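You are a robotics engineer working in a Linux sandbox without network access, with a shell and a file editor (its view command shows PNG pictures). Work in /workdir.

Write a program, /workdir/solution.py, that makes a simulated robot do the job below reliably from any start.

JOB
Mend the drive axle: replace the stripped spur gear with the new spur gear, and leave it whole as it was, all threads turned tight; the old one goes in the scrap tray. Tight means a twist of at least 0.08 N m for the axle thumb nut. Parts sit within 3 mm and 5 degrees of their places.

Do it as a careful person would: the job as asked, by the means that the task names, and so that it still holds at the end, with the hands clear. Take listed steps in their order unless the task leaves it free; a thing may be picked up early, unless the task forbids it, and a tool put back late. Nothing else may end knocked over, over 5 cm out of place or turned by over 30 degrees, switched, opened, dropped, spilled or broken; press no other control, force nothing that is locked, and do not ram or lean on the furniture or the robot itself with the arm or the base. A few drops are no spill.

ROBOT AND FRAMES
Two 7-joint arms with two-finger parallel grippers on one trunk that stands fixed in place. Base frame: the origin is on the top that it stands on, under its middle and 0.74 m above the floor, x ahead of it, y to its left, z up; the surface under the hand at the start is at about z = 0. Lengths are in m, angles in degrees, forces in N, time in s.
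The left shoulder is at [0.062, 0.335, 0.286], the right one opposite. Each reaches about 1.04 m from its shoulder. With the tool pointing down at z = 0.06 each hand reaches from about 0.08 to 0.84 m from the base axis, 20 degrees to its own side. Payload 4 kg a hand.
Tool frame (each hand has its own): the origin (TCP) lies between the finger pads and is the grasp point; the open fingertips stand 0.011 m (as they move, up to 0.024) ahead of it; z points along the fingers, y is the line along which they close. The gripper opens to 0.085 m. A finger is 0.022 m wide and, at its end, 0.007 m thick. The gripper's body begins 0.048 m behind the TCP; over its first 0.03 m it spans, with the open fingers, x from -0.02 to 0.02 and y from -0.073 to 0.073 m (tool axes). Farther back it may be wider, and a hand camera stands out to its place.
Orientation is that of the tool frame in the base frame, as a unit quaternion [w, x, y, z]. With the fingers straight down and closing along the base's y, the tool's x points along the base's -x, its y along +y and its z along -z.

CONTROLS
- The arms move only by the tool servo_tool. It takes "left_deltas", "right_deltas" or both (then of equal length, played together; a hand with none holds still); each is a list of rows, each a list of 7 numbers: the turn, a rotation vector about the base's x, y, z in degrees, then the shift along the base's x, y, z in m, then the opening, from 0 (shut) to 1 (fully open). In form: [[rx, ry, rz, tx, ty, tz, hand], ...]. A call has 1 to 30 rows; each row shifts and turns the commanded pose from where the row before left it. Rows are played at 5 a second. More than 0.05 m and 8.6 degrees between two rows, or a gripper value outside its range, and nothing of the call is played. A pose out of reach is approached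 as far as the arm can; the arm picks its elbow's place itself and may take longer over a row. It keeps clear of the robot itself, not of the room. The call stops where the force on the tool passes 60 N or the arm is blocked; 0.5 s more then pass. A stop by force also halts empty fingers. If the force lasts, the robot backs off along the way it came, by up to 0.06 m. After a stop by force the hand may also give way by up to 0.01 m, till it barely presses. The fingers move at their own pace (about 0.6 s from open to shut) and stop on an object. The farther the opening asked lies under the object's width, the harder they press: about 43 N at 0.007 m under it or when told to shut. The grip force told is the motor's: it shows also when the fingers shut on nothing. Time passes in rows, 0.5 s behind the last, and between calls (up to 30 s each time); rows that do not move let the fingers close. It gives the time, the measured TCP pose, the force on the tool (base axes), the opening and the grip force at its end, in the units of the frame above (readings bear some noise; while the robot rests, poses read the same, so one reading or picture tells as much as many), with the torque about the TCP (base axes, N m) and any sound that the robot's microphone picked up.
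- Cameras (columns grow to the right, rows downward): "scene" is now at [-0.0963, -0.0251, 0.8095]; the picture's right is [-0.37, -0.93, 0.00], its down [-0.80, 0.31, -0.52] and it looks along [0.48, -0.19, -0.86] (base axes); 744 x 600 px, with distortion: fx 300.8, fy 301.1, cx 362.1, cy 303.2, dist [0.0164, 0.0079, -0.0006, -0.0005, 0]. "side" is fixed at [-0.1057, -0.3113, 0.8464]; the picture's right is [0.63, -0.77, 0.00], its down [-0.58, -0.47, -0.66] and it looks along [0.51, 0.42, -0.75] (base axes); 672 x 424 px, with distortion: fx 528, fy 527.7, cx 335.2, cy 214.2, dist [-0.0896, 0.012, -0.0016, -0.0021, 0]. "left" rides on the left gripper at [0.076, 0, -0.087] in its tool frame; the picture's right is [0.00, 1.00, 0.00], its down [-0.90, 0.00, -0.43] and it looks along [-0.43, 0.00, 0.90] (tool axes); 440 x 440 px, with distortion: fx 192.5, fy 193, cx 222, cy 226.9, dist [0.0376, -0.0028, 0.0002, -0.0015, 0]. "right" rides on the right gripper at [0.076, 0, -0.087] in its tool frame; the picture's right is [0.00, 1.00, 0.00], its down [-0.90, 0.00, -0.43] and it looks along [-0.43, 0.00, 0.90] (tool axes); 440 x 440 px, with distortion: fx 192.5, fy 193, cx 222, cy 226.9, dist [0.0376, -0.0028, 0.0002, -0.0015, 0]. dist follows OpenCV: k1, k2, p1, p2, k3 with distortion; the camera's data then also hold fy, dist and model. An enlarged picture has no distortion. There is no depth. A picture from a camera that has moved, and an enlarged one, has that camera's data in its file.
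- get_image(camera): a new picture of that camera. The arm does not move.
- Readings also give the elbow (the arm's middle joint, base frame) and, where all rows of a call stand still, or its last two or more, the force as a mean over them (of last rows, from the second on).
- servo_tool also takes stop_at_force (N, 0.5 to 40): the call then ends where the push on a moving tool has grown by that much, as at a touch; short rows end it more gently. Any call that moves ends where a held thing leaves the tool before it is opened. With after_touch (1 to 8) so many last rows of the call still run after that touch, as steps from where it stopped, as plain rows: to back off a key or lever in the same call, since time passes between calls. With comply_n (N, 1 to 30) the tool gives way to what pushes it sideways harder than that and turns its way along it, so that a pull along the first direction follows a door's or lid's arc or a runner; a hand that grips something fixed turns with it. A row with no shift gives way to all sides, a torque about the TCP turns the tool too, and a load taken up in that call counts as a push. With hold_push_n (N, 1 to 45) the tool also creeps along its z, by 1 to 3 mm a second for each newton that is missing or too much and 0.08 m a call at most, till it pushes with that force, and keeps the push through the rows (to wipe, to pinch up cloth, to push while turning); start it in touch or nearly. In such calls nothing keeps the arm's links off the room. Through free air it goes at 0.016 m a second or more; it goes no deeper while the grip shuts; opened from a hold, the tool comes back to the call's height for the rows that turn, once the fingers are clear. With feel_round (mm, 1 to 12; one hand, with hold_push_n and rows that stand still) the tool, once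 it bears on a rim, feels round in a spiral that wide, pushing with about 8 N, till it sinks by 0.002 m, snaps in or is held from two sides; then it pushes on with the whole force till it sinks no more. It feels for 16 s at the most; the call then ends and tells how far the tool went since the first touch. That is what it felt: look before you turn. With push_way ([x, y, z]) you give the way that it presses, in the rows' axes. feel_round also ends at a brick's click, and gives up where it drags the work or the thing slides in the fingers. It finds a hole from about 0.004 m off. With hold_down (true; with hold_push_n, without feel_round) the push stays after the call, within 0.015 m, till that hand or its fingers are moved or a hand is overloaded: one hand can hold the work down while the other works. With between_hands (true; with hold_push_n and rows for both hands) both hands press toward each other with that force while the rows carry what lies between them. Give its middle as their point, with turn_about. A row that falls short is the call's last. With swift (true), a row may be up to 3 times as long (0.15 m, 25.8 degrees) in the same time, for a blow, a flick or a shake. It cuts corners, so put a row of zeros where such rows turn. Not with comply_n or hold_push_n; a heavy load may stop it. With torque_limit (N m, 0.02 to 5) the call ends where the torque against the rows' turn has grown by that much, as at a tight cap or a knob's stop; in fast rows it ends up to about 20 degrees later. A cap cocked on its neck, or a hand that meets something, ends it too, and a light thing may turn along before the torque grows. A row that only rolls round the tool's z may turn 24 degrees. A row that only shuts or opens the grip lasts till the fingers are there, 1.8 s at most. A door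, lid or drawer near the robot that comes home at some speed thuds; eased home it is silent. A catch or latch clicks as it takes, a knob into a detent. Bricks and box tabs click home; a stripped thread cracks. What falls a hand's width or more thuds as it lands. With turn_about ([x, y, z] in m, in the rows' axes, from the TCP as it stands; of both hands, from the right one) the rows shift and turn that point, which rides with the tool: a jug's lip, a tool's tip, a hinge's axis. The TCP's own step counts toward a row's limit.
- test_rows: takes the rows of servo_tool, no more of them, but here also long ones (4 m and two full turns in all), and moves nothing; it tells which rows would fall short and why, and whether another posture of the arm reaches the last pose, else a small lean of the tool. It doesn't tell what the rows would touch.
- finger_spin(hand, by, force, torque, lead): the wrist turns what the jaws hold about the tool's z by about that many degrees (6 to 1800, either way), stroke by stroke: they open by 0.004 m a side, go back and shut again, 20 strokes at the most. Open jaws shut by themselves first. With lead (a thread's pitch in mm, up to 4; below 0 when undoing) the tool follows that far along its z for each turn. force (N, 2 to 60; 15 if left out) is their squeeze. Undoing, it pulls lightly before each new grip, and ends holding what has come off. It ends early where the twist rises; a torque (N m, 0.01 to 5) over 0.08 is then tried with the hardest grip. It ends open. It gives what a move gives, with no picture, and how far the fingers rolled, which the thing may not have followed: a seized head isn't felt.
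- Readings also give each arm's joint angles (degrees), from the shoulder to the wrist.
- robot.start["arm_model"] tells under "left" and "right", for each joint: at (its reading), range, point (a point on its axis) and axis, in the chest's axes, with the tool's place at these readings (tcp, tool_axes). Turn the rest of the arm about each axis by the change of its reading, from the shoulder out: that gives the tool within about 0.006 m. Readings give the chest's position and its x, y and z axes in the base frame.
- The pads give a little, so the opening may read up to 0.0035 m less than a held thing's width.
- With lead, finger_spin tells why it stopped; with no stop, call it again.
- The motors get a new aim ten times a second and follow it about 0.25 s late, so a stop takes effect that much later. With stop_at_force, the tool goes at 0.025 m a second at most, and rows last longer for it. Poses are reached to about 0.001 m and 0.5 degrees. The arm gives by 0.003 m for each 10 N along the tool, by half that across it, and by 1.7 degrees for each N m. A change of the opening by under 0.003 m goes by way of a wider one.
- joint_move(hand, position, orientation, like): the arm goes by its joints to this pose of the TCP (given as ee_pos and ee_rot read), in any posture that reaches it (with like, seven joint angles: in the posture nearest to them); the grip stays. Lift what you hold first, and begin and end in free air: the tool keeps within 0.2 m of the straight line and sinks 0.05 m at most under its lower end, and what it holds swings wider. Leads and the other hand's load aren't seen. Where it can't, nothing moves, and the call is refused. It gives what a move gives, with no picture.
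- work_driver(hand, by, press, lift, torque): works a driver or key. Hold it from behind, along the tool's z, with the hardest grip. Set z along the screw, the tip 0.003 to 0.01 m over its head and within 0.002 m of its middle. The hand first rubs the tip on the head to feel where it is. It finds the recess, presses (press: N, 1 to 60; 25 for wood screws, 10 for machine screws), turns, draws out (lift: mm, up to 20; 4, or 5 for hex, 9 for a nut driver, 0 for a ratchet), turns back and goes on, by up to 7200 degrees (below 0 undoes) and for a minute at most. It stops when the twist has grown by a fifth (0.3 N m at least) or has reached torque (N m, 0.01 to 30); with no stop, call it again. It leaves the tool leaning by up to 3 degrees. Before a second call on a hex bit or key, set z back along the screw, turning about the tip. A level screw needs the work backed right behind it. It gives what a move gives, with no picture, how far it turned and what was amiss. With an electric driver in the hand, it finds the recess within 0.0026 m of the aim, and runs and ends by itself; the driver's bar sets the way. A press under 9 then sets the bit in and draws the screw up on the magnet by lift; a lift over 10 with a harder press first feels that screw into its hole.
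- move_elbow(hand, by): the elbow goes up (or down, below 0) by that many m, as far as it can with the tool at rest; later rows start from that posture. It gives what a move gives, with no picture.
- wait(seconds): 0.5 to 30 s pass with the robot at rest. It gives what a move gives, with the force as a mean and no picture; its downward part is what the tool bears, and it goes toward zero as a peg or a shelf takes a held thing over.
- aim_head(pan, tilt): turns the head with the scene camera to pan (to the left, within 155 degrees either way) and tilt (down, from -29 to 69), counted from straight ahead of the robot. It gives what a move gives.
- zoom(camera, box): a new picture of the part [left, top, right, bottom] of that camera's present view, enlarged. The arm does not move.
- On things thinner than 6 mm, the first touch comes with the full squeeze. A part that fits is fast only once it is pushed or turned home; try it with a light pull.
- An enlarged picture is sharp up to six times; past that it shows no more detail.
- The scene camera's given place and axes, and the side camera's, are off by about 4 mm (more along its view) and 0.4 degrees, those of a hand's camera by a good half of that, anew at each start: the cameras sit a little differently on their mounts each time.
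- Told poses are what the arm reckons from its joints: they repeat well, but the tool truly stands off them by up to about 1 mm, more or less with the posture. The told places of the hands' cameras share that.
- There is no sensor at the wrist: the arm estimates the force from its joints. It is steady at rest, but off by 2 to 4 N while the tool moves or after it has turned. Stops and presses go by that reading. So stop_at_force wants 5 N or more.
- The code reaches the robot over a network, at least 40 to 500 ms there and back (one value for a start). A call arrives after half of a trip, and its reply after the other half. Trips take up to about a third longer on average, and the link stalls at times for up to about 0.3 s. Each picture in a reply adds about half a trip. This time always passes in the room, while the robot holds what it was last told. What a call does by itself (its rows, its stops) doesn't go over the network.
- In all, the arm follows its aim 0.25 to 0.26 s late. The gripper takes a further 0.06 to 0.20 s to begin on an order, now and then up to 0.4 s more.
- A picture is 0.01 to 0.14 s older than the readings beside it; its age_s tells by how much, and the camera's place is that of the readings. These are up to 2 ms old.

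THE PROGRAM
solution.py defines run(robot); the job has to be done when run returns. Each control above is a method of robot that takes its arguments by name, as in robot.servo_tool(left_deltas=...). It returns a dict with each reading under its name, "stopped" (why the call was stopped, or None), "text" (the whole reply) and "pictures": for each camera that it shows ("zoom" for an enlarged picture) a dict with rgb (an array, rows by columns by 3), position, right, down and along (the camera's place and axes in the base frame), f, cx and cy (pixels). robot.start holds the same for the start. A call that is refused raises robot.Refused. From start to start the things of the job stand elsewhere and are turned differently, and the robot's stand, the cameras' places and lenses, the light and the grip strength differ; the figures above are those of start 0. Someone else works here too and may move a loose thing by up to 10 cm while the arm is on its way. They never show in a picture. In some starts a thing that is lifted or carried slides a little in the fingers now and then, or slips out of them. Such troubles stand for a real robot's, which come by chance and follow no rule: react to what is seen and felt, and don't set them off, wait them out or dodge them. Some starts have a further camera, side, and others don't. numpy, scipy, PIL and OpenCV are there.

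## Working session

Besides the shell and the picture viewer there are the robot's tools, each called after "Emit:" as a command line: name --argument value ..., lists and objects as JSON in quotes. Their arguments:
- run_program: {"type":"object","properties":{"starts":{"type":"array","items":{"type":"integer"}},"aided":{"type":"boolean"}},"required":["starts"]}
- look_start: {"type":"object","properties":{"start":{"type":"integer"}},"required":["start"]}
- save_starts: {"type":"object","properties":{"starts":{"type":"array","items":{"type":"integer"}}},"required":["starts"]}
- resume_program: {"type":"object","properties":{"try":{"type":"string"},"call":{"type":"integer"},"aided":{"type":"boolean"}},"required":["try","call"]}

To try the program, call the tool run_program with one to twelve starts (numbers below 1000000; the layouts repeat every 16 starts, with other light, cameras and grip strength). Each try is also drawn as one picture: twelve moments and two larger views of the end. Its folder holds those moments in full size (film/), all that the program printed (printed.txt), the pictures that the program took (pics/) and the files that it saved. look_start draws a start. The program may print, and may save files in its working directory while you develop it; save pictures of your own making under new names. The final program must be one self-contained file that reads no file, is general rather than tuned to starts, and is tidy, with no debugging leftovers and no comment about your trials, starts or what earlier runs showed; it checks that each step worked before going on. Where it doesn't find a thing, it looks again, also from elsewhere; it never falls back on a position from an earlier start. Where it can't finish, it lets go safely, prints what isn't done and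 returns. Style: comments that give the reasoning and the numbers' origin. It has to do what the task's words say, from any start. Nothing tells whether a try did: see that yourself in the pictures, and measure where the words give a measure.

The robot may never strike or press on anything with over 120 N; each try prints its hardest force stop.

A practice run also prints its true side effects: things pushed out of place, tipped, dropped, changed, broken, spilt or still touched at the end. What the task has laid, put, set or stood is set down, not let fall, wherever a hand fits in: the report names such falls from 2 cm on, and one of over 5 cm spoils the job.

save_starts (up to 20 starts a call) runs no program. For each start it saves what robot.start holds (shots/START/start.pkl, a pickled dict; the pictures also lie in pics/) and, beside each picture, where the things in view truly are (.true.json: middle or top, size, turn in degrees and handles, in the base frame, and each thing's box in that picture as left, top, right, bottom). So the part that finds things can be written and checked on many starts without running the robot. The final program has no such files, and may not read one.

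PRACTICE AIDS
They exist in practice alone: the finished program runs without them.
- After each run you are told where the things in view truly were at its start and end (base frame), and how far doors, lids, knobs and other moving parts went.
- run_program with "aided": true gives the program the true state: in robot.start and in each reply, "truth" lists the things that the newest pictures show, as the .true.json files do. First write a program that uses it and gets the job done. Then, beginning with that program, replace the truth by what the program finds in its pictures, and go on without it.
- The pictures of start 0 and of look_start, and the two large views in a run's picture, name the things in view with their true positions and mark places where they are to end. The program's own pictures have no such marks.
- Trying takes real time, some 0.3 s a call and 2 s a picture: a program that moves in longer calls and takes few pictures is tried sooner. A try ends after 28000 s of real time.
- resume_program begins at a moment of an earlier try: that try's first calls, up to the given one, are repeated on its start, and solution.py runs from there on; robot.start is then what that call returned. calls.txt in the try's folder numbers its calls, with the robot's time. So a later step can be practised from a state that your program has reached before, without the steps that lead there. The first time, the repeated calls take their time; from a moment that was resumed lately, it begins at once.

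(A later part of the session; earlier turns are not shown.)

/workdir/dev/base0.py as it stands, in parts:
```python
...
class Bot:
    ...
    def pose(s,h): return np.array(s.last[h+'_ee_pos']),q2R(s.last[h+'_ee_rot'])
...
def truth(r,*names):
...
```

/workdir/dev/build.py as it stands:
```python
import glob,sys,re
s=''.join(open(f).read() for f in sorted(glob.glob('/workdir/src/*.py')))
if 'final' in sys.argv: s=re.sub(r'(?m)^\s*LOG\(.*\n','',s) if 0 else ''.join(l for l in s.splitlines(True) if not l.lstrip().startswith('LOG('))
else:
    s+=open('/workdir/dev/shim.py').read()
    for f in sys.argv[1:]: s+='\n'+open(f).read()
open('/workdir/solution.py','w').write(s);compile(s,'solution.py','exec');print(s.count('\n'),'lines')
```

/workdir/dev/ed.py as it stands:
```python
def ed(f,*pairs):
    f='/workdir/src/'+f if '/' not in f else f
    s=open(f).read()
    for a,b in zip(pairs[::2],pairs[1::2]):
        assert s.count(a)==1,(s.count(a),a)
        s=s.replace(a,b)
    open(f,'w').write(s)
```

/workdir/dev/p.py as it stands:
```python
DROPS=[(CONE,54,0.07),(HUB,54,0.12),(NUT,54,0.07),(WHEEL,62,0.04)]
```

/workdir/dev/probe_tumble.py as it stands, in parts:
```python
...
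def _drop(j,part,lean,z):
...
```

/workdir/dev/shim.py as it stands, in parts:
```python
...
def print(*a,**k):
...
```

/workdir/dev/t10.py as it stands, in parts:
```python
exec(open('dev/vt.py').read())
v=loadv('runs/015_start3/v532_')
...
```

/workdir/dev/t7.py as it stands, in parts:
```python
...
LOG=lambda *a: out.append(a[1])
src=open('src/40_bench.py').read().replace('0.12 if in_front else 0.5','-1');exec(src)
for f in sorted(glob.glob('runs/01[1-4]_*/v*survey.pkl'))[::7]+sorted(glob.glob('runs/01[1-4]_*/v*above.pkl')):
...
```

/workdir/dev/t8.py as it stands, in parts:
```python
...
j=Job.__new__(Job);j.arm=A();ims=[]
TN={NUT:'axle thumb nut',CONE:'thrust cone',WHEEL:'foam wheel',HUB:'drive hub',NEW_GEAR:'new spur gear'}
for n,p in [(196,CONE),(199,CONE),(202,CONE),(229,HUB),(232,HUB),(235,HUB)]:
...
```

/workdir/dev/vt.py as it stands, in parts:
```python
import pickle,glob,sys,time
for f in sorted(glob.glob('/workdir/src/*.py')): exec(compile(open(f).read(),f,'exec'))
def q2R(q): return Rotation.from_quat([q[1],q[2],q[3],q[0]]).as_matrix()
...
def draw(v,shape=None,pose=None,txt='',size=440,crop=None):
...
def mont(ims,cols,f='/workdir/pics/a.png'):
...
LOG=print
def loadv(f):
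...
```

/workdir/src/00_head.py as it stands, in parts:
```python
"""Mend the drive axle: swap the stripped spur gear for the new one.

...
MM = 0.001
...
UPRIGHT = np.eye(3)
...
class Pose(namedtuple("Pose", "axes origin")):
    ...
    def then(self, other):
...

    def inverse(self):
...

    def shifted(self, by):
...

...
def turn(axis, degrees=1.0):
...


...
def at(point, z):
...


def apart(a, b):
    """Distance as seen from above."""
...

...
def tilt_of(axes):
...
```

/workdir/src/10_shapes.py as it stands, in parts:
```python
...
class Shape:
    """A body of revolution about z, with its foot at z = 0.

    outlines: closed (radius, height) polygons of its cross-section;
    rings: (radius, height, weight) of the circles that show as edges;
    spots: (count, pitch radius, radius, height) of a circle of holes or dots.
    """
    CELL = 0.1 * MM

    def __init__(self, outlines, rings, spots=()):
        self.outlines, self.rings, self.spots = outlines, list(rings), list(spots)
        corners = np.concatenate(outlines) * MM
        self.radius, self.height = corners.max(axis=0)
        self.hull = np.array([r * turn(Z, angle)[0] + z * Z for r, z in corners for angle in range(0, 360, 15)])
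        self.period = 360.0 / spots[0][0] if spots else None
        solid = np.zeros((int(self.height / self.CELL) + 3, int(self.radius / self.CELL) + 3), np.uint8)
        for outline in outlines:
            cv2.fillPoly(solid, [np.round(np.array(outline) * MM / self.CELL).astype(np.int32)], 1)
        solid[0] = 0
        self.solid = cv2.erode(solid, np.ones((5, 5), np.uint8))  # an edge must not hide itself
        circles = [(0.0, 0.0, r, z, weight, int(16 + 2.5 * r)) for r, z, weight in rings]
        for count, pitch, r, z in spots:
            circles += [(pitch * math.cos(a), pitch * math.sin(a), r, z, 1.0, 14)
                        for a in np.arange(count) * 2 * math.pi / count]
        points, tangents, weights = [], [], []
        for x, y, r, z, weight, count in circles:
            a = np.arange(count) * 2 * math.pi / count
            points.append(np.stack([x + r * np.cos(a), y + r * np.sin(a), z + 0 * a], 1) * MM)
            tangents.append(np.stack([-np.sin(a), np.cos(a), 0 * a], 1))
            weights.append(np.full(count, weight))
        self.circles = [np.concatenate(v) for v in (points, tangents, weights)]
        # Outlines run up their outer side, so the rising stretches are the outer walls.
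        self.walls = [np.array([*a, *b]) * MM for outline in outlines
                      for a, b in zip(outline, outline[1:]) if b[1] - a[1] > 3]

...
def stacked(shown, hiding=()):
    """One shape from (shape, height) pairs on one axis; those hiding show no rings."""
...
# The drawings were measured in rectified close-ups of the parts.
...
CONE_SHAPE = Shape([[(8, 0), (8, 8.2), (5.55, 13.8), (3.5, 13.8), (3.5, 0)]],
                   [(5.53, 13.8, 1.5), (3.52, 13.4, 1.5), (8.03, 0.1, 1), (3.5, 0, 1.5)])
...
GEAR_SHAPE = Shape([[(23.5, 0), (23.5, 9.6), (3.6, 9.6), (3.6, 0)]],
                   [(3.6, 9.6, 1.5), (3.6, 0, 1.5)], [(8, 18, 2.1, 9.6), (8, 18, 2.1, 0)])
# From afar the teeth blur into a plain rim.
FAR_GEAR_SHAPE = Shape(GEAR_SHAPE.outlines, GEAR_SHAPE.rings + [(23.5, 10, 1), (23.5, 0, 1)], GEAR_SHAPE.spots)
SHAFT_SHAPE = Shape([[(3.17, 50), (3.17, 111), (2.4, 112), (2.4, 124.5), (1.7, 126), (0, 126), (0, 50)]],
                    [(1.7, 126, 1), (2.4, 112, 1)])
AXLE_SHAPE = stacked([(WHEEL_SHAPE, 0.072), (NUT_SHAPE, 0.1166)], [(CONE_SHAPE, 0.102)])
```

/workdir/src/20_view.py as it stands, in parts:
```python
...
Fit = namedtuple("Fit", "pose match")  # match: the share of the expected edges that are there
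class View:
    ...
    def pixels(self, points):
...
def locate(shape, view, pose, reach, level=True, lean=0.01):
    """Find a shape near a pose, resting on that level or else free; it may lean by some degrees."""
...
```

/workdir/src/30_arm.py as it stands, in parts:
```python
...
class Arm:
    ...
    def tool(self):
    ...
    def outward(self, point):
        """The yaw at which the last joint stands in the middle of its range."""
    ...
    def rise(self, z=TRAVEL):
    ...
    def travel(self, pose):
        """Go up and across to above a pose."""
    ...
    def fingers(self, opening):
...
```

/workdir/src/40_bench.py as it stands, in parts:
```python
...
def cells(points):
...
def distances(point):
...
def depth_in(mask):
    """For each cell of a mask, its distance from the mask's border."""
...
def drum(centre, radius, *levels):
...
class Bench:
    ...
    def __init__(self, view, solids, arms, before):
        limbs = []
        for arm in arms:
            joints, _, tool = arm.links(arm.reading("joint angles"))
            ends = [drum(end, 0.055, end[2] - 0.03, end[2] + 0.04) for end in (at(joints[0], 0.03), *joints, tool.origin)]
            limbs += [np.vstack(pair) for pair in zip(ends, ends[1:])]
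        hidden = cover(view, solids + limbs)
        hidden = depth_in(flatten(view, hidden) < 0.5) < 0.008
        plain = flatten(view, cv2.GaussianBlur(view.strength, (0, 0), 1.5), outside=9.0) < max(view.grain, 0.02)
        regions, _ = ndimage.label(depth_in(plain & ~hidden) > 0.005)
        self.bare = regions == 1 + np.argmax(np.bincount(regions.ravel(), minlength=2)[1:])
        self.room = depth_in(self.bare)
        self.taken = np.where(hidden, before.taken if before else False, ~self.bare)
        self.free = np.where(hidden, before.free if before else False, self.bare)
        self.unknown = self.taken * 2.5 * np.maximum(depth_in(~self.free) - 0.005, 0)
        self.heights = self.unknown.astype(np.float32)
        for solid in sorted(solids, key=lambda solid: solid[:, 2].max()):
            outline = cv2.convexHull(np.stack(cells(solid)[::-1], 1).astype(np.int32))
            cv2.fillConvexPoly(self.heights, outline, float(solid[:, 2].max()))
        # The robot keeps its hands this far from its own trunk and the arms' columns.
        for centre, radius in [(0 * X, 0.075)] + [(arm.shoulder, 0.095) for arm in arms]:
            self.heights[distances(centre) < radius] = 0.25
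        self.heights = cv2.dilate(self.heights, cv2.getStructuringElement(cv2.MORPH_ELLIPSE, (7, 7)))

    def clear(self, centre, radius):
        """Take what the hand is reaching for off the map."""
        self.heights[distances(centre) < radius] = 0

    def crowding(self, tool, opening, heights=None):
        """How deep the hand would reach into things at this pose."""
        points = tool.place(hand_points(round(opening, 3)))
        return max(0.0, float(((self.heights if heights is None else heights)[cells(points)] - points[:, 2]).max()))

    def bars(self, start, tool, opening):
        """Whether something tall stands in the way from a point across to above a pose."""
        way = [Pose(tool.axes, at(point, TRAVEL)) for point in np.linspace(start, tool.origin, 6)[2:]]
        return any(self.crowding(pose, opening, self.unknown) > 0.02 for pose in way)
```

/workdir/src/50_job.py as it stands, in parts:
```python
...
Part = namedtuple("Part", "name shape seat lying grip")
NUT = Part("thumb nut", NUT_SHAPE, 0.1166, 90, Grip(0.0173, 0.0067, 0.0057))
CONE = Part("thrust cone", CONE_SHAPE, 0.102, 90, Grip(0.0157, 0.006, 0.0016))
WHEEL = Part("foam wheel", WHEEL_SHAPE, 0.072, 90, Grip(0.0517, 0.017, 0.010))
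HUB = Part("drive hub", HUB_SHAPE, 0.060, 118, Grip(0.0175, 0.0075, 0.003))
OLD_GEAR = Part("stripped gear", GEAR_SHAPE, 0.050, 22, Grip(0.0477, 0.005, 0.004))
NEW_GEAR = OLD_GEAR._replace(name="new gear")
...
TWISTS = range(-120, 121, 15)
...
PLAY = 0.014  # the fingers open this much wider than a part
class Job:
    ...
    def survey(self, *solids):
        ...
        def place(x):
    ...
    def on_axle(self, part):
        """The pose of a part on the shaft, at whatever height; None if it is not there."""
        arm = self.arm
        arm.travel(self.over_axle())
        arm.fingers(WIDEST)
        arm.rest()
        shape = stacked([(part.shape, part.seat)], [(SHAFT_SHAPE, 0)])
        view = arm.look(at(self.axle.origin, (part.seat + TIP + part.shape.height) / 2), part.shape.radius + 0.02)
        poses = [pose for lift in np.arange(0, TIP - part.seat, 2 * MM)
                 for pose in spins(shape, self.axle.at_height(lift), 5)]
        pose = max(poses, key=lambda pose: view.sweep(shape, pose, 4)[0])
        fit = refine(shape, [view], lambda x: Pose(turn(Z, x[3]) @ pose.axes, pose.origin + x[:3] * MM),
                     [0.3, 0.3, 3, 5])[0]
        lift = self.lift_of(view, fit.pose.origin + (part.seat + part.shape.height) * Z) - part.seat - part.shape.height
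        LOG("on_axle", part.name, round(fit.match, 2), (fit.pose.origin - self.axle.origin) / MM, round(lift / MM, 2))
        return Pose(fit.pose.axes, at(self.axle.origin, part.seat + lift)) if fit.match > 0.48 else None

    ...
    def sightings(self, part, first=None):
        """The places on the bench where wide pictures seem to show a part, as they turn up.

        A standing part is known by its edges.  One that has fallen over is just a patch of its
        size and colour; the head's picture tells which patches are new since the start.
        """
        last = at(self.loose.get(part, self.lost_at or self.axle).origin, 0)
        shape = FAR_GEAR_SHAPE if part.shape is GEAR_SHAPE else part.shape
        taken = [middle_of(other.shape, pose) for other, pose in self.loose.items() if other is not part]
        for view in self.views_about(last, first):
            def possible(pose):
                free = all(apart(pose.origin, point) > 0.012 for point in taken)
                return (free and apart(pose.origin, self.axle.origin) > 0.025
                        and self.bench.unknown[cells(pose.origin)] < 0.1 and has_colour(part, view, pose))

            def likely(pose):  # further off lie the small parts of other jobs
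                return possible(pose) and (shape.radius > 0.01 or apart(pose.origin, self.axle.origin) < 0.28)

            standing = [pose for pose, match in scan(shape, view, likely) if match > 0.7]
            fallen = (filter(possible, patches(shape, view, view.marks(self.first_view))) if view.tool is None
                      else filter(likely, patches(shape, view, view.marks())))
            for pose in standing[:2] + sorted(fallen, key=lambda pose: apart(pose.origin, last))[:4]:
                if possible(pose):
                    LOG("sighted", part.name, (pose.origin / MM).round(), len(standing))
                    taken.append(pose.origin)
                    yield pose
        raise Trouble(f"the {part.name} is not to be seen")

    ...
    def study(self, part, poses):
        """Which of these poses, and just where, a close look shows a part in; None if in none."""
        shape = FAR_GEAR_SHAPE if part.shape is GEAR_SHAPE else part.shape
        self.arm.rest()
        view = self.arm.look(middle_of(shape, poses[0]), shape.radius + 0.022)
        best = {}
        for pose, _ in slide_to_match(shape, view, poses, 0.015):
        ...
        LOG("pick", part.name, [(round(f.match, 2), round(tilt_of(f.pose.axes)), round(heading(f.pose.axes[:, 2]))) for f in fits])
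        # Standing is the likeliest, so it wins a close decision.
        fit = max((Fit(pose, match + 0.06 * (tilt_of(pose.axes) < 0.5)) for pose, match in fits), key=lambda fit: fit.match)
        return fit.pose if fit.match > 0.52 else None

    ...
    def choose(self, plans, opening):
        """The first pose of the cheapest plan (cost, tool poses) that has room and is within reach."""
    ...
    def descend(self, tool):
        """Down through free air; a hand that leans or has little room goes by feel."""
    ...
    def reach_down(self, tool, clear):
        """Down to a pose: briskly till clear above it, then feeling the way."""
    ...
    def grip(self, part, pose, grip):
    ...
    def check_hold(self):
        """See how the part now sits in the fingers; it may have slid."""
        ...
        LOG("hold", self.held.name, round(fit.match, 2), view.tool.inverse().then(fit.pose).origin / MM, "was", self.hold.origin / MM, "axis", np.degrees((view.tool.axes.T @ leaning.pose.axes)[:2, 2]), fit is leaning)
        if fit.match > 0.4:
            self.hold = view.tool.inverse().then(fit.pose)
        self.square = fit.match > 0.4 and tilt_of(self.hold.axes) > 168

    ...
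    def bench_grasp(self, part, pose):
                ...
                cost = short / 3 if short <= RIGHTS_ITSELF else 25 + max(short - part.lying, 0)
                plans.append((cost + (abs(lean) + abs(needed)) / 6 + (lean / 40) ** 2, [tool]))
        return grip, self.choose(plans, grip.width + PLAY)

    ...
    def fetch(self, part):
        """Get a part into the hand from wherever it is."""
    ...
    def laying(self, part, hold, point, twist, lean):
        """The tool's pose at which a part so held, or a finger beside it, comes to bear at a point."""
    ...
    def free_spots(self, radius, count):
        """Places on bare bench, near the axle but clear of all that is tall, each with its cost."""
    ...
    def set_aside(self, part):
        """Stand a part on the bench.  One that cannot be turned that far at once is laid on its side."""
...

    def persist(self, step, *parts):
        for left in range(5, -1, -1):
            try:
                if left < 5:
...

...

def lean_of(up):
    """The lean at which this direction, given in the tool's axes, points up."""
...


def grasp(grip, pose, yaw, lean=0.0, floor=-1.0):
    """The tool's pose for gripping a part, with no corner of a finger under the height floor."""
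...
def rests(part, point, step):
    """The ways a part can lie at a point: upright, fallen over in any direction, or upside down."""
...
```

View /workdir/pics/a.png

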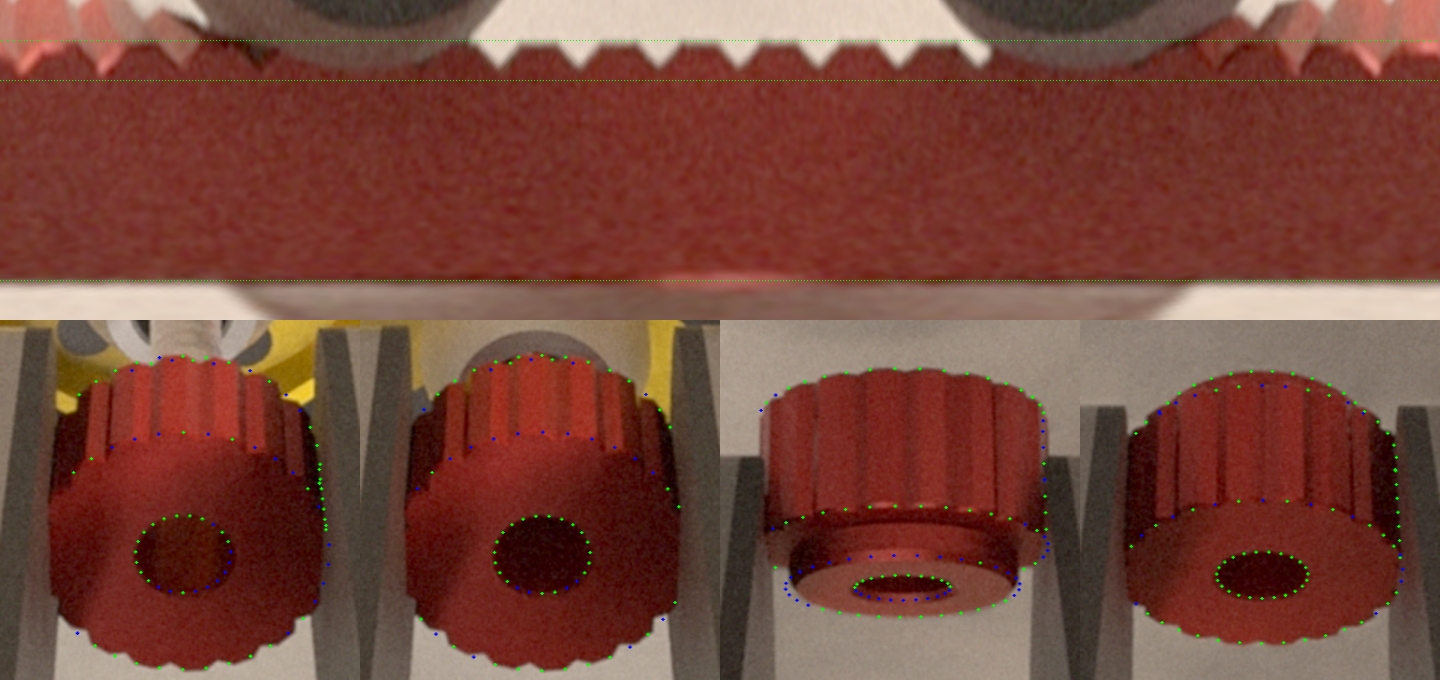

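```bash
cd /workdir; cat > dev/reg.py <<'E'
exec(open('dev/vt.py').read())
for a,b in zip(sys.argv[1::2],sys.argv[2::2]):
    s=''.join(open(f).read() for f in sorted(glob.glob('src/*.py'))) if 's' not in dir() else s
    assert a in s;s=s.replace(a,b)
if len(sys.argv)>1: exec(s)
from collections import defaultdict
TN={'axle thumb nut':NUT,'thrust cone':CONE,'foam wheel':WHEEL,'drive hub':HUB,'new spur gear':NEW_GEAR,'stripped spur gear':OLD_GEAR}
class A:
    def rest(s): pass
    def look(s,*a): return s.v
j=Job.__new__(Job);j.arm=A();out=[];LOG=lambda *a:out.append(a);R=defaultdict(list)
def target(v):
    c=[(np.linalg.norm(v.pixels(np.array(o['centre']))-v.size/2)+1000*np.linalg.norm(v.eye-o['centre']),n) for n,o in v.truth.items() if n in TN]
    return min(c)[1] if c else None
for f in sorted(glob.glob('runs/01[1245]*/v*check_hold.pkl')):
    v=loadv(f);n=target(v)
    if not n: continue
    o=v.truth[n];p=TN[n]
    if o['tilt']>3 or abs(v.opening-p.grip.width)>.0013 or np.linalg.norm(v.tool.place(.02*Z)-o['centre'])>.015: continue
    e=Pose(UPRIGHT,np.array(o['centre'])-p.shape.height/2*Z)
    ft=locate(p.shape,v,e.shifted(np.array([.001,.001,.001])),8*MM,False)
    R['hold '+n].append([ft.match,apart(ft.pose.origin,e.origin)/MM,(ft.pose.origin-e.origin)[2]/MM])
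for f in sorted(glob.glob('runs/01[345]*/v*study.pkl')+glob.glob('runs/01[24]*/v*_drop.pkl')+glob.glob('runs/01[2]*/v*_pick*.pkl')):
    v=loadv(f);n=target(v)
    if not n: continue
    o=v.truth[n];p=TN[n]
    if np.linalg.norm(v.pixels(np.array(o['centre']))-v.size/2)>60: continue
    j.arm.v=v;j.study(p,rests(p,at(o['centre'],0),15));r=out[-1][2]
    good=max([m for m,t,_ in r if abs(t-o['tilt'])<10]+[0]);bad=max([m for m,t,_ in r if abs(t-o['tilt'])>=10]+[0])
    R['study '+n+(' fallen' if o['tilt']>5 else '')].append([good,bad,good-bad])
for k in sorted(R): a=np.array(R[k]);print(f'{k:30s}',len(a),'min',a.min(0),'mean',a.mean(0),'max',a.max(0))
E
python dev/reg.py > /tmp/r0 &
sleep 5; cat > /tmp/e.py <<'E'
exec(open('dev/ed.py').read())
ed('10_shapes.py',
'''    spots: (count, pitch radius, radius, height) of a circle of holes or dots.
''','''    spots: (count, pitch radius, radius, height) of a circle of holes or dots;
    crests: (count, radius, height) of a fluted rim, of which only the crests lie on the circle.
''',
'rings, spots=()):','rings, spots=(), crests=()):',
'self.period = 360.0 / spots[0][0] if spots else None','self.period = 360.0 / (spots or crests)[0][0] if spots or crests else None',
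'''        for count, pitch, r, z in spots:
''','''        circles += [(0.0, 0.0, r, z, 2.0, count) for count, r, z in crests]
        for count, pitch, r, z in spots:
''',
'''NUT_SHAPE = Shape([[(7.1, 0), (7.1, 2.4), (8.8, 2.4), (8.8, 10.8), (2.9, 10.8), (2.9, 0)]],
                  [(8.9, 10.8, 1), (2.9, 10.8, 2), (8.9, 2.4, 0.7), (7.1, 0, 1), (2.9, 0, 2)])
''','''NUT_SHAPE = Shape([[(6.9, 0), (6.9, 3), (8.8, 3), (8.8, 11), (2.95, 11), (2.95, 0)]],
                  [(2.95, 11, 1.5), (6.9, 0, 1.5), (2.95, 0, 1.5)], crests=[(18, 8.95, 11), (18, 8.95, 3)])
''',
'''# From afar the teeth blur into a plain rim.
''','''# From afar, teeth and flutes blur into a plain rim.
FAR_NUT_SHAPE = Shape(NUT_SHAPE.outlines, NUT_SHAPE.rings + [(8.9, 11, 1), (8.9, 3, 0.7)])
''','(NUT_SHAPE, 0.1166)]','(FAR_NUT_SHAPE, 0.1162)]')
s=open('src/50_job.py').read()
s=s.replace('shape = FAR_GEAR_SHAPE if part.shape is GEAR_SHAPE else part.shape','shape = FROM_AFAR.get(part.shape, part.shape)').replace('NUT_SHAPE, 0.1166','NUT_SHAPE, 0.1162').replace('stacked([(part.shape, part.seat)]','stacked([(FAR_NUT_SHAPE if part is NUT else part.shape, part.seat)]')
open('src/50_job.py','w').write(s)
ed('10_shapes.py','SHAFT_SHAPE = ','FROM_AFAR = {NUT_SHAPE: FAR_NUT_SHAPE, GEAR_SHAPE: FAR_GEAR_SHAPE}\nSHAFT_SHAPE = ')
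E
python /tmp/e.py; python dev/reg.py > /tmp/r1; wait;  python dev/reg.py '+ 25), (0, 0), 1.0)' '+ 25), (0, 0), 1.5)' > /tmp/r2; cat /tmp/r0; echo; grep nut /tmp/r1; echo; cat /tmp/r2
```

```text
hold axle thumb nut            47 min [ 0.39  0.12 -2.27] mean [ 0.57  1.02 -0.64] max [0.78 2.71 1.5 ]
hold drive hub                 26 min [ 0.49  0.45 -1.44] mean [ 0.68  0.89 -0.39] max [0.82 1.66 0.57]
hold foam wheel                29 min [ 0.78  0.27 -0.65] mean [ 0.88  0.9  -0.02] max [0.96 1.83 0.91]
hold new spur gear             17 min [ 0.6   0.24 -1.36] mean [ 0.79  0.69 -0.33] max [0.89 1.45 0.58]
hold stripped spur gear        35 min [ 0.72  0.15 -1.53] mean [ 0.79  0.88 -0.28] max [0.91 2.16 0.72]
hold thrust cone               29 min [ 0.6  0.1 -0.9] mean [ 0.76  0.74 -0.18] max [0.87 1.65 0.65]
study axle thumb nut           14 min [0.66 0.5  0.11] mean [0.77 0.53 0.24] max [0.84 0.56 0.3 ]
study axle thumb nut fallen    4 min [0.64 0.34 0.11] mean [0.71 0.43 0.28] max [0.79 0.58 0.41]
study drive hub                12 min [0.79 0.37 0.39] mean [0.85 0.41 0.44] max [0.91 0.48 0.51]
study drive hub fallen         3 min [0.76 0.25 0.51] mean [0.81 0.28 0.53] max [0.85 0.33 0.57]
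study foam wheel               14 min [0.91 0.72 0.18] mean [0.97 0.73 0.24] max [0.98 0.75 0.26]
study new spur gear            12 min [0.86 0.25 0.42] mean [0.87 0.35 0.53] max [0.91 0.44 0.66]
study thrust cone              14 min [0.81 0.43 0.21] mean [0.9  0.54 0.36] max [0.95 0.64 0.43]
study thrust cone fallen       3 min [0.83 0.47 0.35] mean [0.89 0.48 0.41] max [0.92 0.49 0.45]

hold axle thumb nut            47 min [ 0.28  0.5  -1.85] mean [0.43 3.04 3.54] max [0.77 4.97 6.03]
study axle thumb nut           14 min [0.75 0.4  0.22] mean [0.86 0.45 0.41] max [0.93 0.53 0.49]
study axle thumb nut fallen    4 min [0.47 0.34 0.02] mean [0.67 0.42 0.24] max [0.8  0.52 0.46]

hold axle thumb nut            47 min [ 0.26  0.29 -1.87] mean [0.41 2.96 3.4 ] max [0.77 5.45 6.26]
hold drive hub                 26 min [ 0.46  0.46 -1.39] mean [ 0.63  0.89 -0.37] max [0.75 1.59 0.58]
hold foam wheel                29 min [ 0.78  0.3  -0.67] mean [ 0.88  0.89 -0.05] max [0.96 1.82 0.87]
hold new spur gear             17 min [ 0.58  0.24 -1.48] mean [ 0.78  0.68 -0.34] max [0.9  1.47 0.55]
hold stripped spur gear        35 min [ 0.64  0.15 -1.53] mean [ 0.75  0.89 -0.29] max [0.89 2.16 0.68]
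hold thrust cone               29 min [ 0.6   0.15 -1.  ] mean [ 0.73  0.75 -0.25] max [0.83 1.65 0.78]
study axle thumb nut           14 min [0.77 0.37 0.27] mean [0.85 0.43 0.43] max [0.9 0.5 0.5]
study axle thumb nut fallen    4 min [0.47 0.32 0.06] mean [0.65 0.4  0.25] max [0.79 0.49 0.47]
study drive hub                12 min [0.74 0.35 0.37] mean [0.8  0.37 0.43] max [0.9  0.43 0.54]
study drive hub fallen         3 min [0.74 0.21 0.49] mean [0.79 0.24 0.54] max [0.83 0.27 0.58]
study foam wheel               14 min [0.92 0.43 0.19] mean [0.97 0.7  0.27] max [0.98 0.74 0.55]
study new spur gear            12 min [0.83 0.24 0.43] mean [0.87 0.34 0.53] max [0.91 0.43 0.67]
study thrust cone              14 min [0.83 0.42 0.23] mean [0.9  0.53 0.37] max [0.95 0.62 0.48]
study thrust cone fallen       3 min [0.77 0.45 0.32] mean [0.86 0.47 0.39] max [0.91 0.48 0.43]
```

```bash
cd /workdir; sed "s/    if not n: continue/    if n!='axle thumb nut': continue/" dev/reg.py > dev/regn.py; C='(2.95, 0, 1.5)], crests=[(18, 8.95, 11), (18, 8.95, 3)])'
(python dev/regn.py "$C" '(2.95, 0, 1.5),(8.9,11,1),(8.9,3,1)])' > /tmp/r1;  python dev/regn.py "$C" '(2.95, 0, 1.5),(8.8,11,1),(8.8,3,1)])' '(2.95, 11, 1.5)' '(2.9,11,2)' > /tmp/r3 )&
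python dev/regn.py "$C" '(2.95, 0, 1.5),(8.85,11,.5),(8.85,3,.5)], crests=[(18, 8.95, 11), (18, 8.95, 3)])' > /tmp/r2;python dev/regn.py 'shown.mean() > 0.5' 'shown.mean() > 0.3' > /tmp/r4; wait; tail /tmp/r[1-4]
```

```text
==> /tmp/r1 <==
hold axle thumb nut            47 min [ 0.27  0.33 -1.97] mean [0.44 2.74 2.8 ] max [0.72 5.79 7.01]
study axle thumb nut           14 min [0.68 0.35 0.2 ] mean [0.75 0.43 0.31] max [0.8  0.51 0.38]
study axle thumb nut fallen    4 min [0.46 0.34 0.05] mean [0.62 0.41 0.21] max [0.71 0.53 0.37]

==> /tmp/r2 <==
hold axle thumb nut            47 min [ 0.23  0.48 -1.84] mean [0.41 2.94 3.37] max [0.71 6.72 7.89]
study axle thumb nut           14 min [0.73 0.37 0.24] mean [0.82 0.45 0.36] max [0.88 0.53 0.5 ]
study axle thumb nut fallen    4 min [0.56 0.33 0.08] mean [0.68 0.44 0.25] max [0.81 0.57 0.48]

==> /tmp/r3 <==
hold axle thumb nut            47 min [ 0.27  0.37 -2.06] mean [0.48 2.86 3.17] max [0.73 7.52 9.52]
study axle thumb nut           14 min [0.72 0.38 0.19] mean [0.78 0.43 0.35] max [0.83 0.53 0.45]
study axle thumb nut fallen    4 min [0.55 0.37 0.12] mean [0.67 0.43 0.24] max [0.73 0.56 0.36]

==> /tmp/r4 <==
hold axle thumb nut            47 min [ 0.28  0.5  -1.85] mean [0.43 3.04 3.54] max [0.77 4.97 6.03]
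study axle thumb nut           14 min [0.75 0.4  0.22] mean [0.86 0.45 0.41] max [0.93 0.53 0.49]
study axle thumb nut fallen    4 min [0.47 0.34 0.02] mean [0.67 0.42 0.24] max [0.8  0.52 0.46]
```

```bash
cd /workdir; cat > dev/t11.py <<'E'
exec(open('dev/vt.py').read())
ims=[]
for n in (499,440,516,521):
  for f in glob.glob(f'runs/015_start3/v{n}_*pkl') or [sorted(glob.glob('runs/015_start3/v5[12]*study.pkl'))[n>518]]:
    v=loadv(f);o=v.truth['axle thumb nut'];print(o)
    ax={0:UPRIGHT,180:turn(Y,180),90:turn(Z,179)@turn(Y,90)}[o['tilt']]
    pose=Pose(ax,np.array(o['centre'])-ax[:,2]*.0055)
    ft=locate(NUT_SHAPE,v,pose,2*MM,False);print(ft.match,(ft.pose.origin-pose.origin)/MM);ims.append(draw(v,NUT_SHAPE,ft.pose,crop=90,size=450))
mont(ims,4)
E
python dev/t11.py
```

```text
{'name': 'axle thumb nut', 'centre': [0.214, -0.044, 0.021], 'size': [0.017, 0.017, 0.011], 'yaw': -159.0, 'tilt': 180, 'foot_top_z': [0.016, 0.027]}
0.533115833130317 [-0.19 -0.02 -0.13]
{'name': 'axle thumb nut', 'centre': [0.209, -0.046, 0.021], 'size': [0.017, 0.017, 0.011], 'yaw': 51.0, 'tilt': 0, 'foot_top_z': [0.015, 0.026]}
0.7664634875769772 [-1.64  1.97 -1.85]
{'name': 'axle thumb nut', 'centre': [0.181, -0.156, 0.009], 'size': [0.017, 0.017, 0.011], 'yaw': 89.0, 'tilt': 90, 'foot_top_z': [-0.003, 0.021]}
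0.7274335679348021 [ 0.73  0.83 -0.95]
{'name': 'axle thumb nut', 'centre': [0.181, -0.156, 0.009], 'size': [0.017, 0.017, 0.011], 'yaw': 89.0, 'tilt': 90, 'foot_top_z': [-0.003, 0.021]}
0.8141592228177911 [ 1.52  0.21 -0.94]
```

View /workdir/pics/a.png

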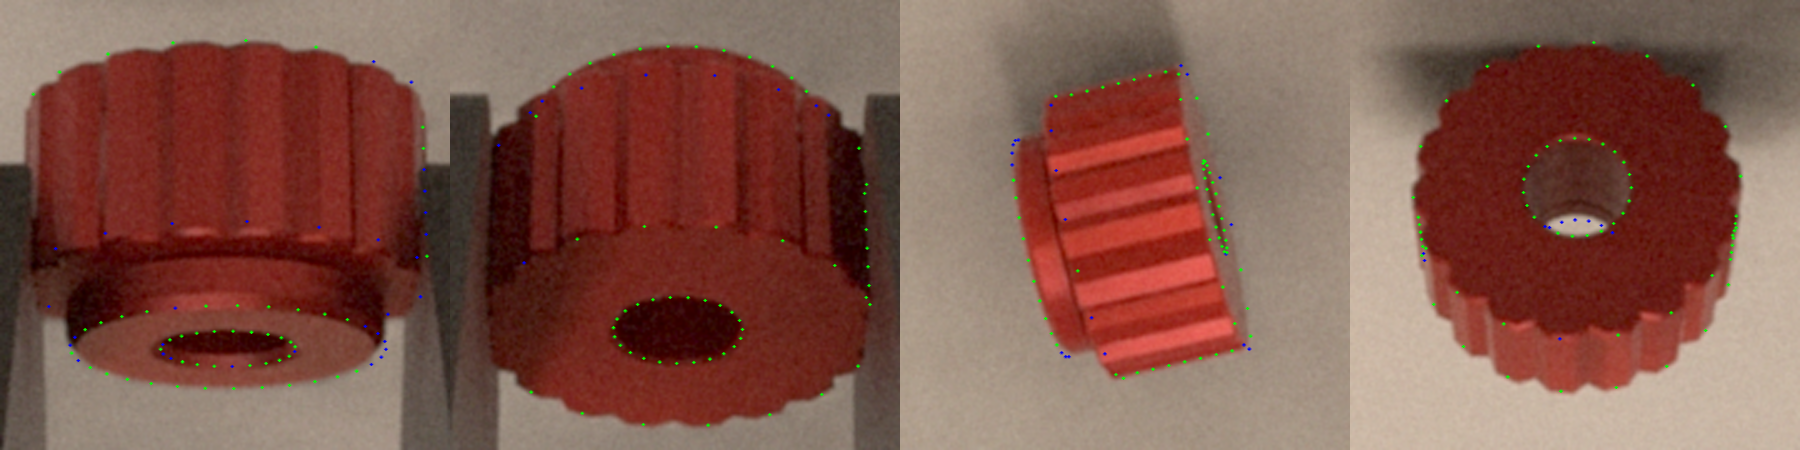

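```bash
cd /workdir; sed -i 's/(6.9, 0), (6.9, 3), (8.8, 3)/(6.9, 0), (6.9, 2.5), (8.8, 2.5)/; s/(18, 8.95, 3)/(18, 8.95, 2.5)/; s/(8.9, 3, 0.7)/(8.9, 2.5, 0.7)/; s/(6.9, 0, 1.5)/(6.8, 0.1, 1.5)/' src/10_shapes.py;  C='(2.95, 0, 1.5)], crests=[(18, 8.95, 11), (18, 8.95, 2.5)])'
(python dev/regn.py "$C" '(2.95, 0, 1.5),(8.9,11,1),(8.9,2.5,1)])' > /tmp/r1;  python dev/regn.py "$C" '(2.95, 0, 1.5),(8.8,11,1),(8.8,2.5,1)])' '(2.95, 11, 1.5)' '(2.9,11,2)' > /tmp/r3 )&
python dev/regn.py "$C" '(2.95, 0, 1.5),(8.85,11,.5),(8.85,2.5,.5)], crests=[(18, 8.95, 11), (18, 8.95, 2.5)])' > /tmp/r2;python dev/regn.py > /tmp/r4; wait; tail /tmp/r[1-4]
```

```text
==> /tmp/r1 <==
hold axle thumb nut            47 min [ 0.4   0.24 -2.46] mean [ 0.6   1.07 -0.92] max [0.77 2.29 2.07]
study axle thumb nut           14 min [0.61 0.38 0.1 ] mean [0.74 0.44 0.31] max [0.78 0.51 0.38]
study axle thumb nut fallen    4 min [0.6  0.34 0.09] mean [0.69 0.41 0.28] max [0.81 0.56 0.47]

==> /tmp/r2 <==
hold axle thumb nut            47 min [ 0.35  0.33 -2.32] mean [ 0.64  1.15 -0.57] max [0.83 2.47 1.9 ]
study axle thumb nut           14 min [0.61 0.41 0.13] mean [0.8  0.49 0.32] max [0.87 0.55 0.42]
study axle thumb nut fallen    4 min [0.57 0.35 0.2 ] mean [0.69 0.39 0.3 ] max [0.79 0.44 0.41]

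==> /tmp/r3 <==
hold axle thumb nut            47 min [ 0.44  0.18 -1.74] mean [ 0.6   0.99 -0.11] max [0.79 2.11 1.83]
study axle thumb nut           14 min [0.68 0.39 0.17] mean [0.78 0.44 0.34] max [0.83 0.51 0.42]
study axle thumb nut fallen    4 min [0.62 0.34 0.05] mean [0.68 0.41 0.27] max [0.81 0.57 0.43]

==> /tmp/r4 <==
hold axle thumb nut            47 min [ 0.3   0.19 -2.44] mean [ 0.68  1.07 -0.8 ] max [0.93 2.42 2.18]
study axle thumb nut           14 min [0.61 0.4  0.1 ] mean [0.8  0.47 0.33] max [0.9  0.52 0.48]
study axle thumb nut fallen    4 min [0.55 0.35 0.12] mean [0.69 0.42 0.27] max [0.81 0.55 0.41]
```

```bash
cd /workdir; cat > /tmp/e.py <<'E'
exec(open('dev/ed.py').read())
ed('10_shapes.py',
'''holes or dots;
    crests: (count, radius, height) of a fluted rim, of which only the crests lie on the circle.
''','''holes or dots.
''',
'rings, spots=(), crests=()):','rings, spots=()):',
'self.period = 360.0 / (spots or crests)[0][0] if spots or crests else None','self.period = 360.0 / spots[0][0] if spots else None',
'''        circles += [(0.0, 0.0, r, z, 2.0, count) for count, r, z in crests]
''','',
'[(2.95, 11, 1.5), (6.8, 0.1, 1.5), (2.95, 0, 1.5)], crests=[(18, 8.95, 11), (18, 8.95, 2.5)])','[(8.8, 11, 1), (2.9, 11, 2), (8.8, 2.5, 1), (6.8, 0.1, 1.5), (2.95, 0, 1.5)])',
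'''# From afar, teeth and flutes blur into a plain rim.
FAR_NUT_SHAPE = Shape(NUT_SHAPE.outlines, NUT_SHAPE.rings + [(8.9, 11, 1), (8.9, 2.5, 0.7)])
''','''# From afar the teeth blur into a plain rim.
''','(FAR_NUT_SHAPE, 0.1162)]','(NUT_SHAPE, 0.1162)]','FROM_AFAR = {NUT_SHAPE: FAR_NUT_SHAPE, GEAR_SHAPE: FAR_GEAR_SHAPE}\n','')
s=open('src/50_job.py').read()
s=s.replace('shape = FROM_AFAR.get(part.shape, part.shape)','shape = from_afar(part)').replace('stacked([(FAR_NUT_SHAPE if part is NUT else part.shape, part.seat)]','stacked([(part.shape, part.seat)]')
open('src/50_job.py','w').write(s)
ed('50_job.py','def lean_of(up):','''def from_afar(part):
    return FAR_GEAR_SHAPE if part.shape is GEAR_SHAPE else part.shape


def lean_of(up):''',
'''        # Standing is the likeliest, so it wins a close decision.
        fit = max((Fit(pose, match + 0.06 * (tilt_of(pose.axes) < 0.5)) for pose, match in fits), key=lambda fit: fit.match)
        return fit.pose if fit.match > 0.52 else None''','''        fit = max(fits, key=lambda fit: fit.match)
        return fit.pose if fit.match > 0.48 else None''',
'''        if fit.match > 0.4:
            self.hold = view.tool.inverse().then(fit.pose)
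        self.square = fit.match > 0.4 and''','''        seen = fit.match > 0.35
        if seen:
            self.hold = view.tool.inverse().then(fit.pose)
        self.square = seen and''',
'''                plans.append((cost + (abs(lean)''','''                cost += 15 * (abs(needed) > 5)  # it would have to be set down and gripped anew
                plans.append((cost + (abs(lean)''',
'''    def persist(self, step, *parts):
''','''    def persist(self, step, *parts):
        self.chosen, self.shunned = None, []
''')
s=open('src/40_bench.py').read()
i=s.index('        self.unknown = self.taken');j=s.index('    def crowding')
s=s[:i]+'''        # The robot keeps its hands this far from its own trunk and the arms' columns.
        self.solids = solids + [drum(0 * X, 0.075, 0.25)] + [drum(arm.shoulder, 0.095, 0.25) for arm in arms]
        self.clear(0 * X, 0)

    def clear(self, centre, radius):
        """Work out the heights, leaving out what the hand is reaching for."""
        within = distances(centre) < radius
        self.free |= within
        self.taken &= ~within
        self.unknown = self.taken * 2.5 * np.maximum(depth_in(~self.free) - 0.005, 0)
        heights = self.unknown.astype(np.float32)
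        for solid in sorted(self.solids, key=lambda solid: solid[:, 2].max()):
            outline = cv2.convexHull(np.stack(cells(solid)[::-1], 1).astype(np.int32))
            cv2.fillConvexPoly(heights, outline, float(solid[:, 2].max()))
        heights[within] = 0
        self.heights = cv2.dilate(heights, cv2.getStructuringElement(cv2.MORPH_ELLIPSE, (5, 5)))

'''+s[j:]
open('src/40_bench.py','w').write(s)
ed('40_bench.py','''            ends = [drum(end, 0.055, end[2] - 0.03, end[2] + 0.04) for end in (at(joints[0], 0.03), *joints, tool.origin)]
''','''            chain = [at(joints[0], 0.03), *joints, tool.origin, tool.place(arm.camera.origin * 1.25)]
            ends = [drum(end, 0.06, end[2] - 0.03, end[2] + 0.04) for end in chain]
''')
E
python /tmp/e.py; cat > dev/probe_drop.py <<'E'
_steps3=Job.steps
def _drop(j,part,lean,z):
    a=j.arm
    if j.held is None:
        pose=j.loose[part];j.survey(pose.place(part.shape.hull));j.bench.clear(pose.origin,0.04)
        tool=j.choose([(0,[grasp(part.grip,pose,a.outward(pose.origin)+t,-40,part.grip.waist-part.grip.depth)]) for t in TWISTS],part.grip.width+PLAY)
        a.fingers(part.grip.width+PLAY);a.travel(tool);j.reach_down(tool,part.shape.height+4*MM);j.grip(part,pose,part.grip);a.rise()
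    tool=j.choose([(c,[j.laying(part,j.hold,spot,t,lean).shifted(z*Z)]) for c,spot in j.free_spots(0.04,8) for t in TWISTS],0.06)
    a.travel(tool);j.descend(tool);a.fingers(a.opening+0.02);j.held=None;j.lost_at=a.tool;a.rest();a.rest();LOG('DROPPED',part.name,a.tool.origin)
def _right(j,part):
    for _ in range(6):
        j.fetch(part);sq=j.square
        j.set_aside(part)
        if sq: return
def _steps4(j):
    _steps3(j);out=[]
    for p,l,z in DROPS: out+=[('drop '+p.name,lambda *a:_drop(j,*a),p,l,z),('right '+p.name,lambda p:_right(j,p),p)]
    return out
Job.steps=_steps4
E
echo 'DROPS=[(CONE,40,0.03),(HUB,50,0.03),(WHEEL,50,0.005),(NEW_GEAR,30,0.05)]' > dev/p.py; ls runs/015_start3 | grep state07; python dev/build.py runs/015_start3/state07*.py dev/probe_drop.py dev/p.py; tail -1 runs/015_start3/calls.txt; grep -c test_rows runs/015_start3/calls.txt; tail -3 runs/015_start3/log.txt | cut -c1-80
```

```text
state07_call190.py
1532 lines
645 1228.9 s servo_tool
46
  #643 rest t 1226.8 [290.7 144.6 220.3] F [0.8, 1.6, -0.2] o 0.0852 g 0.0 j [ 2
  #644 rest t 1227.8 [290.7 144.6 220.3] F [0.8, 1.6, -0.3] o 0.0852 g 0.1 j [ 2
  #645 move t 1228.9 [290.4 144.5 280.4] F [0.4, 0.4, -0.3] o 0.0852 g 0.1 j [ 2
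```

Emit:
resume_program --try "015_start3" --call 190 --aided true

```text
start 3: the program ran to its end; ended at 852 s after 323 calls; force stops 0; side effects: none; picture: runs/016_start3/film.png
truly, at the start (base frame, m): new spur gear middle [0.35, -0.268, 0.005], turned 35.0 degrees; foam wheel middle [0.327, -0.07, 0.089], turned -90.0 degrees; thrust cone middle [0.327, -0.07, 0.109], turned -90.0 degrees; axle thumb nut middle [0.327, -0.07, 0.122], turned -90.0 degrees; stripped spur gear middle [0.327, -0.07, 0.055], turned -90.0 degrees; scrap top [0.347, 0.095, 0.004], turned -87.0 degrees; drive axle leaflet middle [0.561, 0.039, 0.133], turned -85.0 degrees; scrap tray middle [0.347, 0.095, 0.013], turned -87.0 degrees; upper wishbone middle [0.33, 0.296, 0.004], turned -94.0 degrees; cross brace middle [0.412, 0.32, 0.004], turned -85.0 degrees
truly, at the end (base frame, m): new spur gear middle [0.35, -0.268, 0.005], turned 35.0 degrees; drive hub middle [0.243, 0.017, 0.01], turned -86.0 degrees; foam wheel middle [0.225, -0.156, 0.017], turned -105.0 degrees; thrust cone middle [0.147, -0.122, 0.008], turned -134.0 degrees; axle thumb nut middle [0.208, -0.047, 0.006], turned 51.0 degrees; stripped spur gear middle [0.346, 0.097, 0.009], turned -56.0 degrees; scrap top [0.347, 0.096, 0.004], turned -87.0 degrees; scrap tray middle [0.347, 0.096, 0.013], turned -87.0 degrees; drive axle leaflet middle [0.561, 0.039, 0.133], turned -85.0 degrees; upper wishbone middle [0.33, 0.296, 0.004], turned -94.0 degrees; lower wishbone middle [0.243, 0.326, 0.023], turned -87.0 degrees
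Trying again: the thrust cone is not to be seen.
Trying again: the thrust cone is not to be seen.
Trying again: the thrust cone is not to be seen.
Trying again: the thrust cone is not to be seen.
Trying again: the thrust cone is not to be seen.
Stopped, as the thrust cone is not to be seen. Not done: right thrust cone; drop drive hub; right drive hub; drop foam wheel; right foam wheel; drop new gear; right new gear.
```

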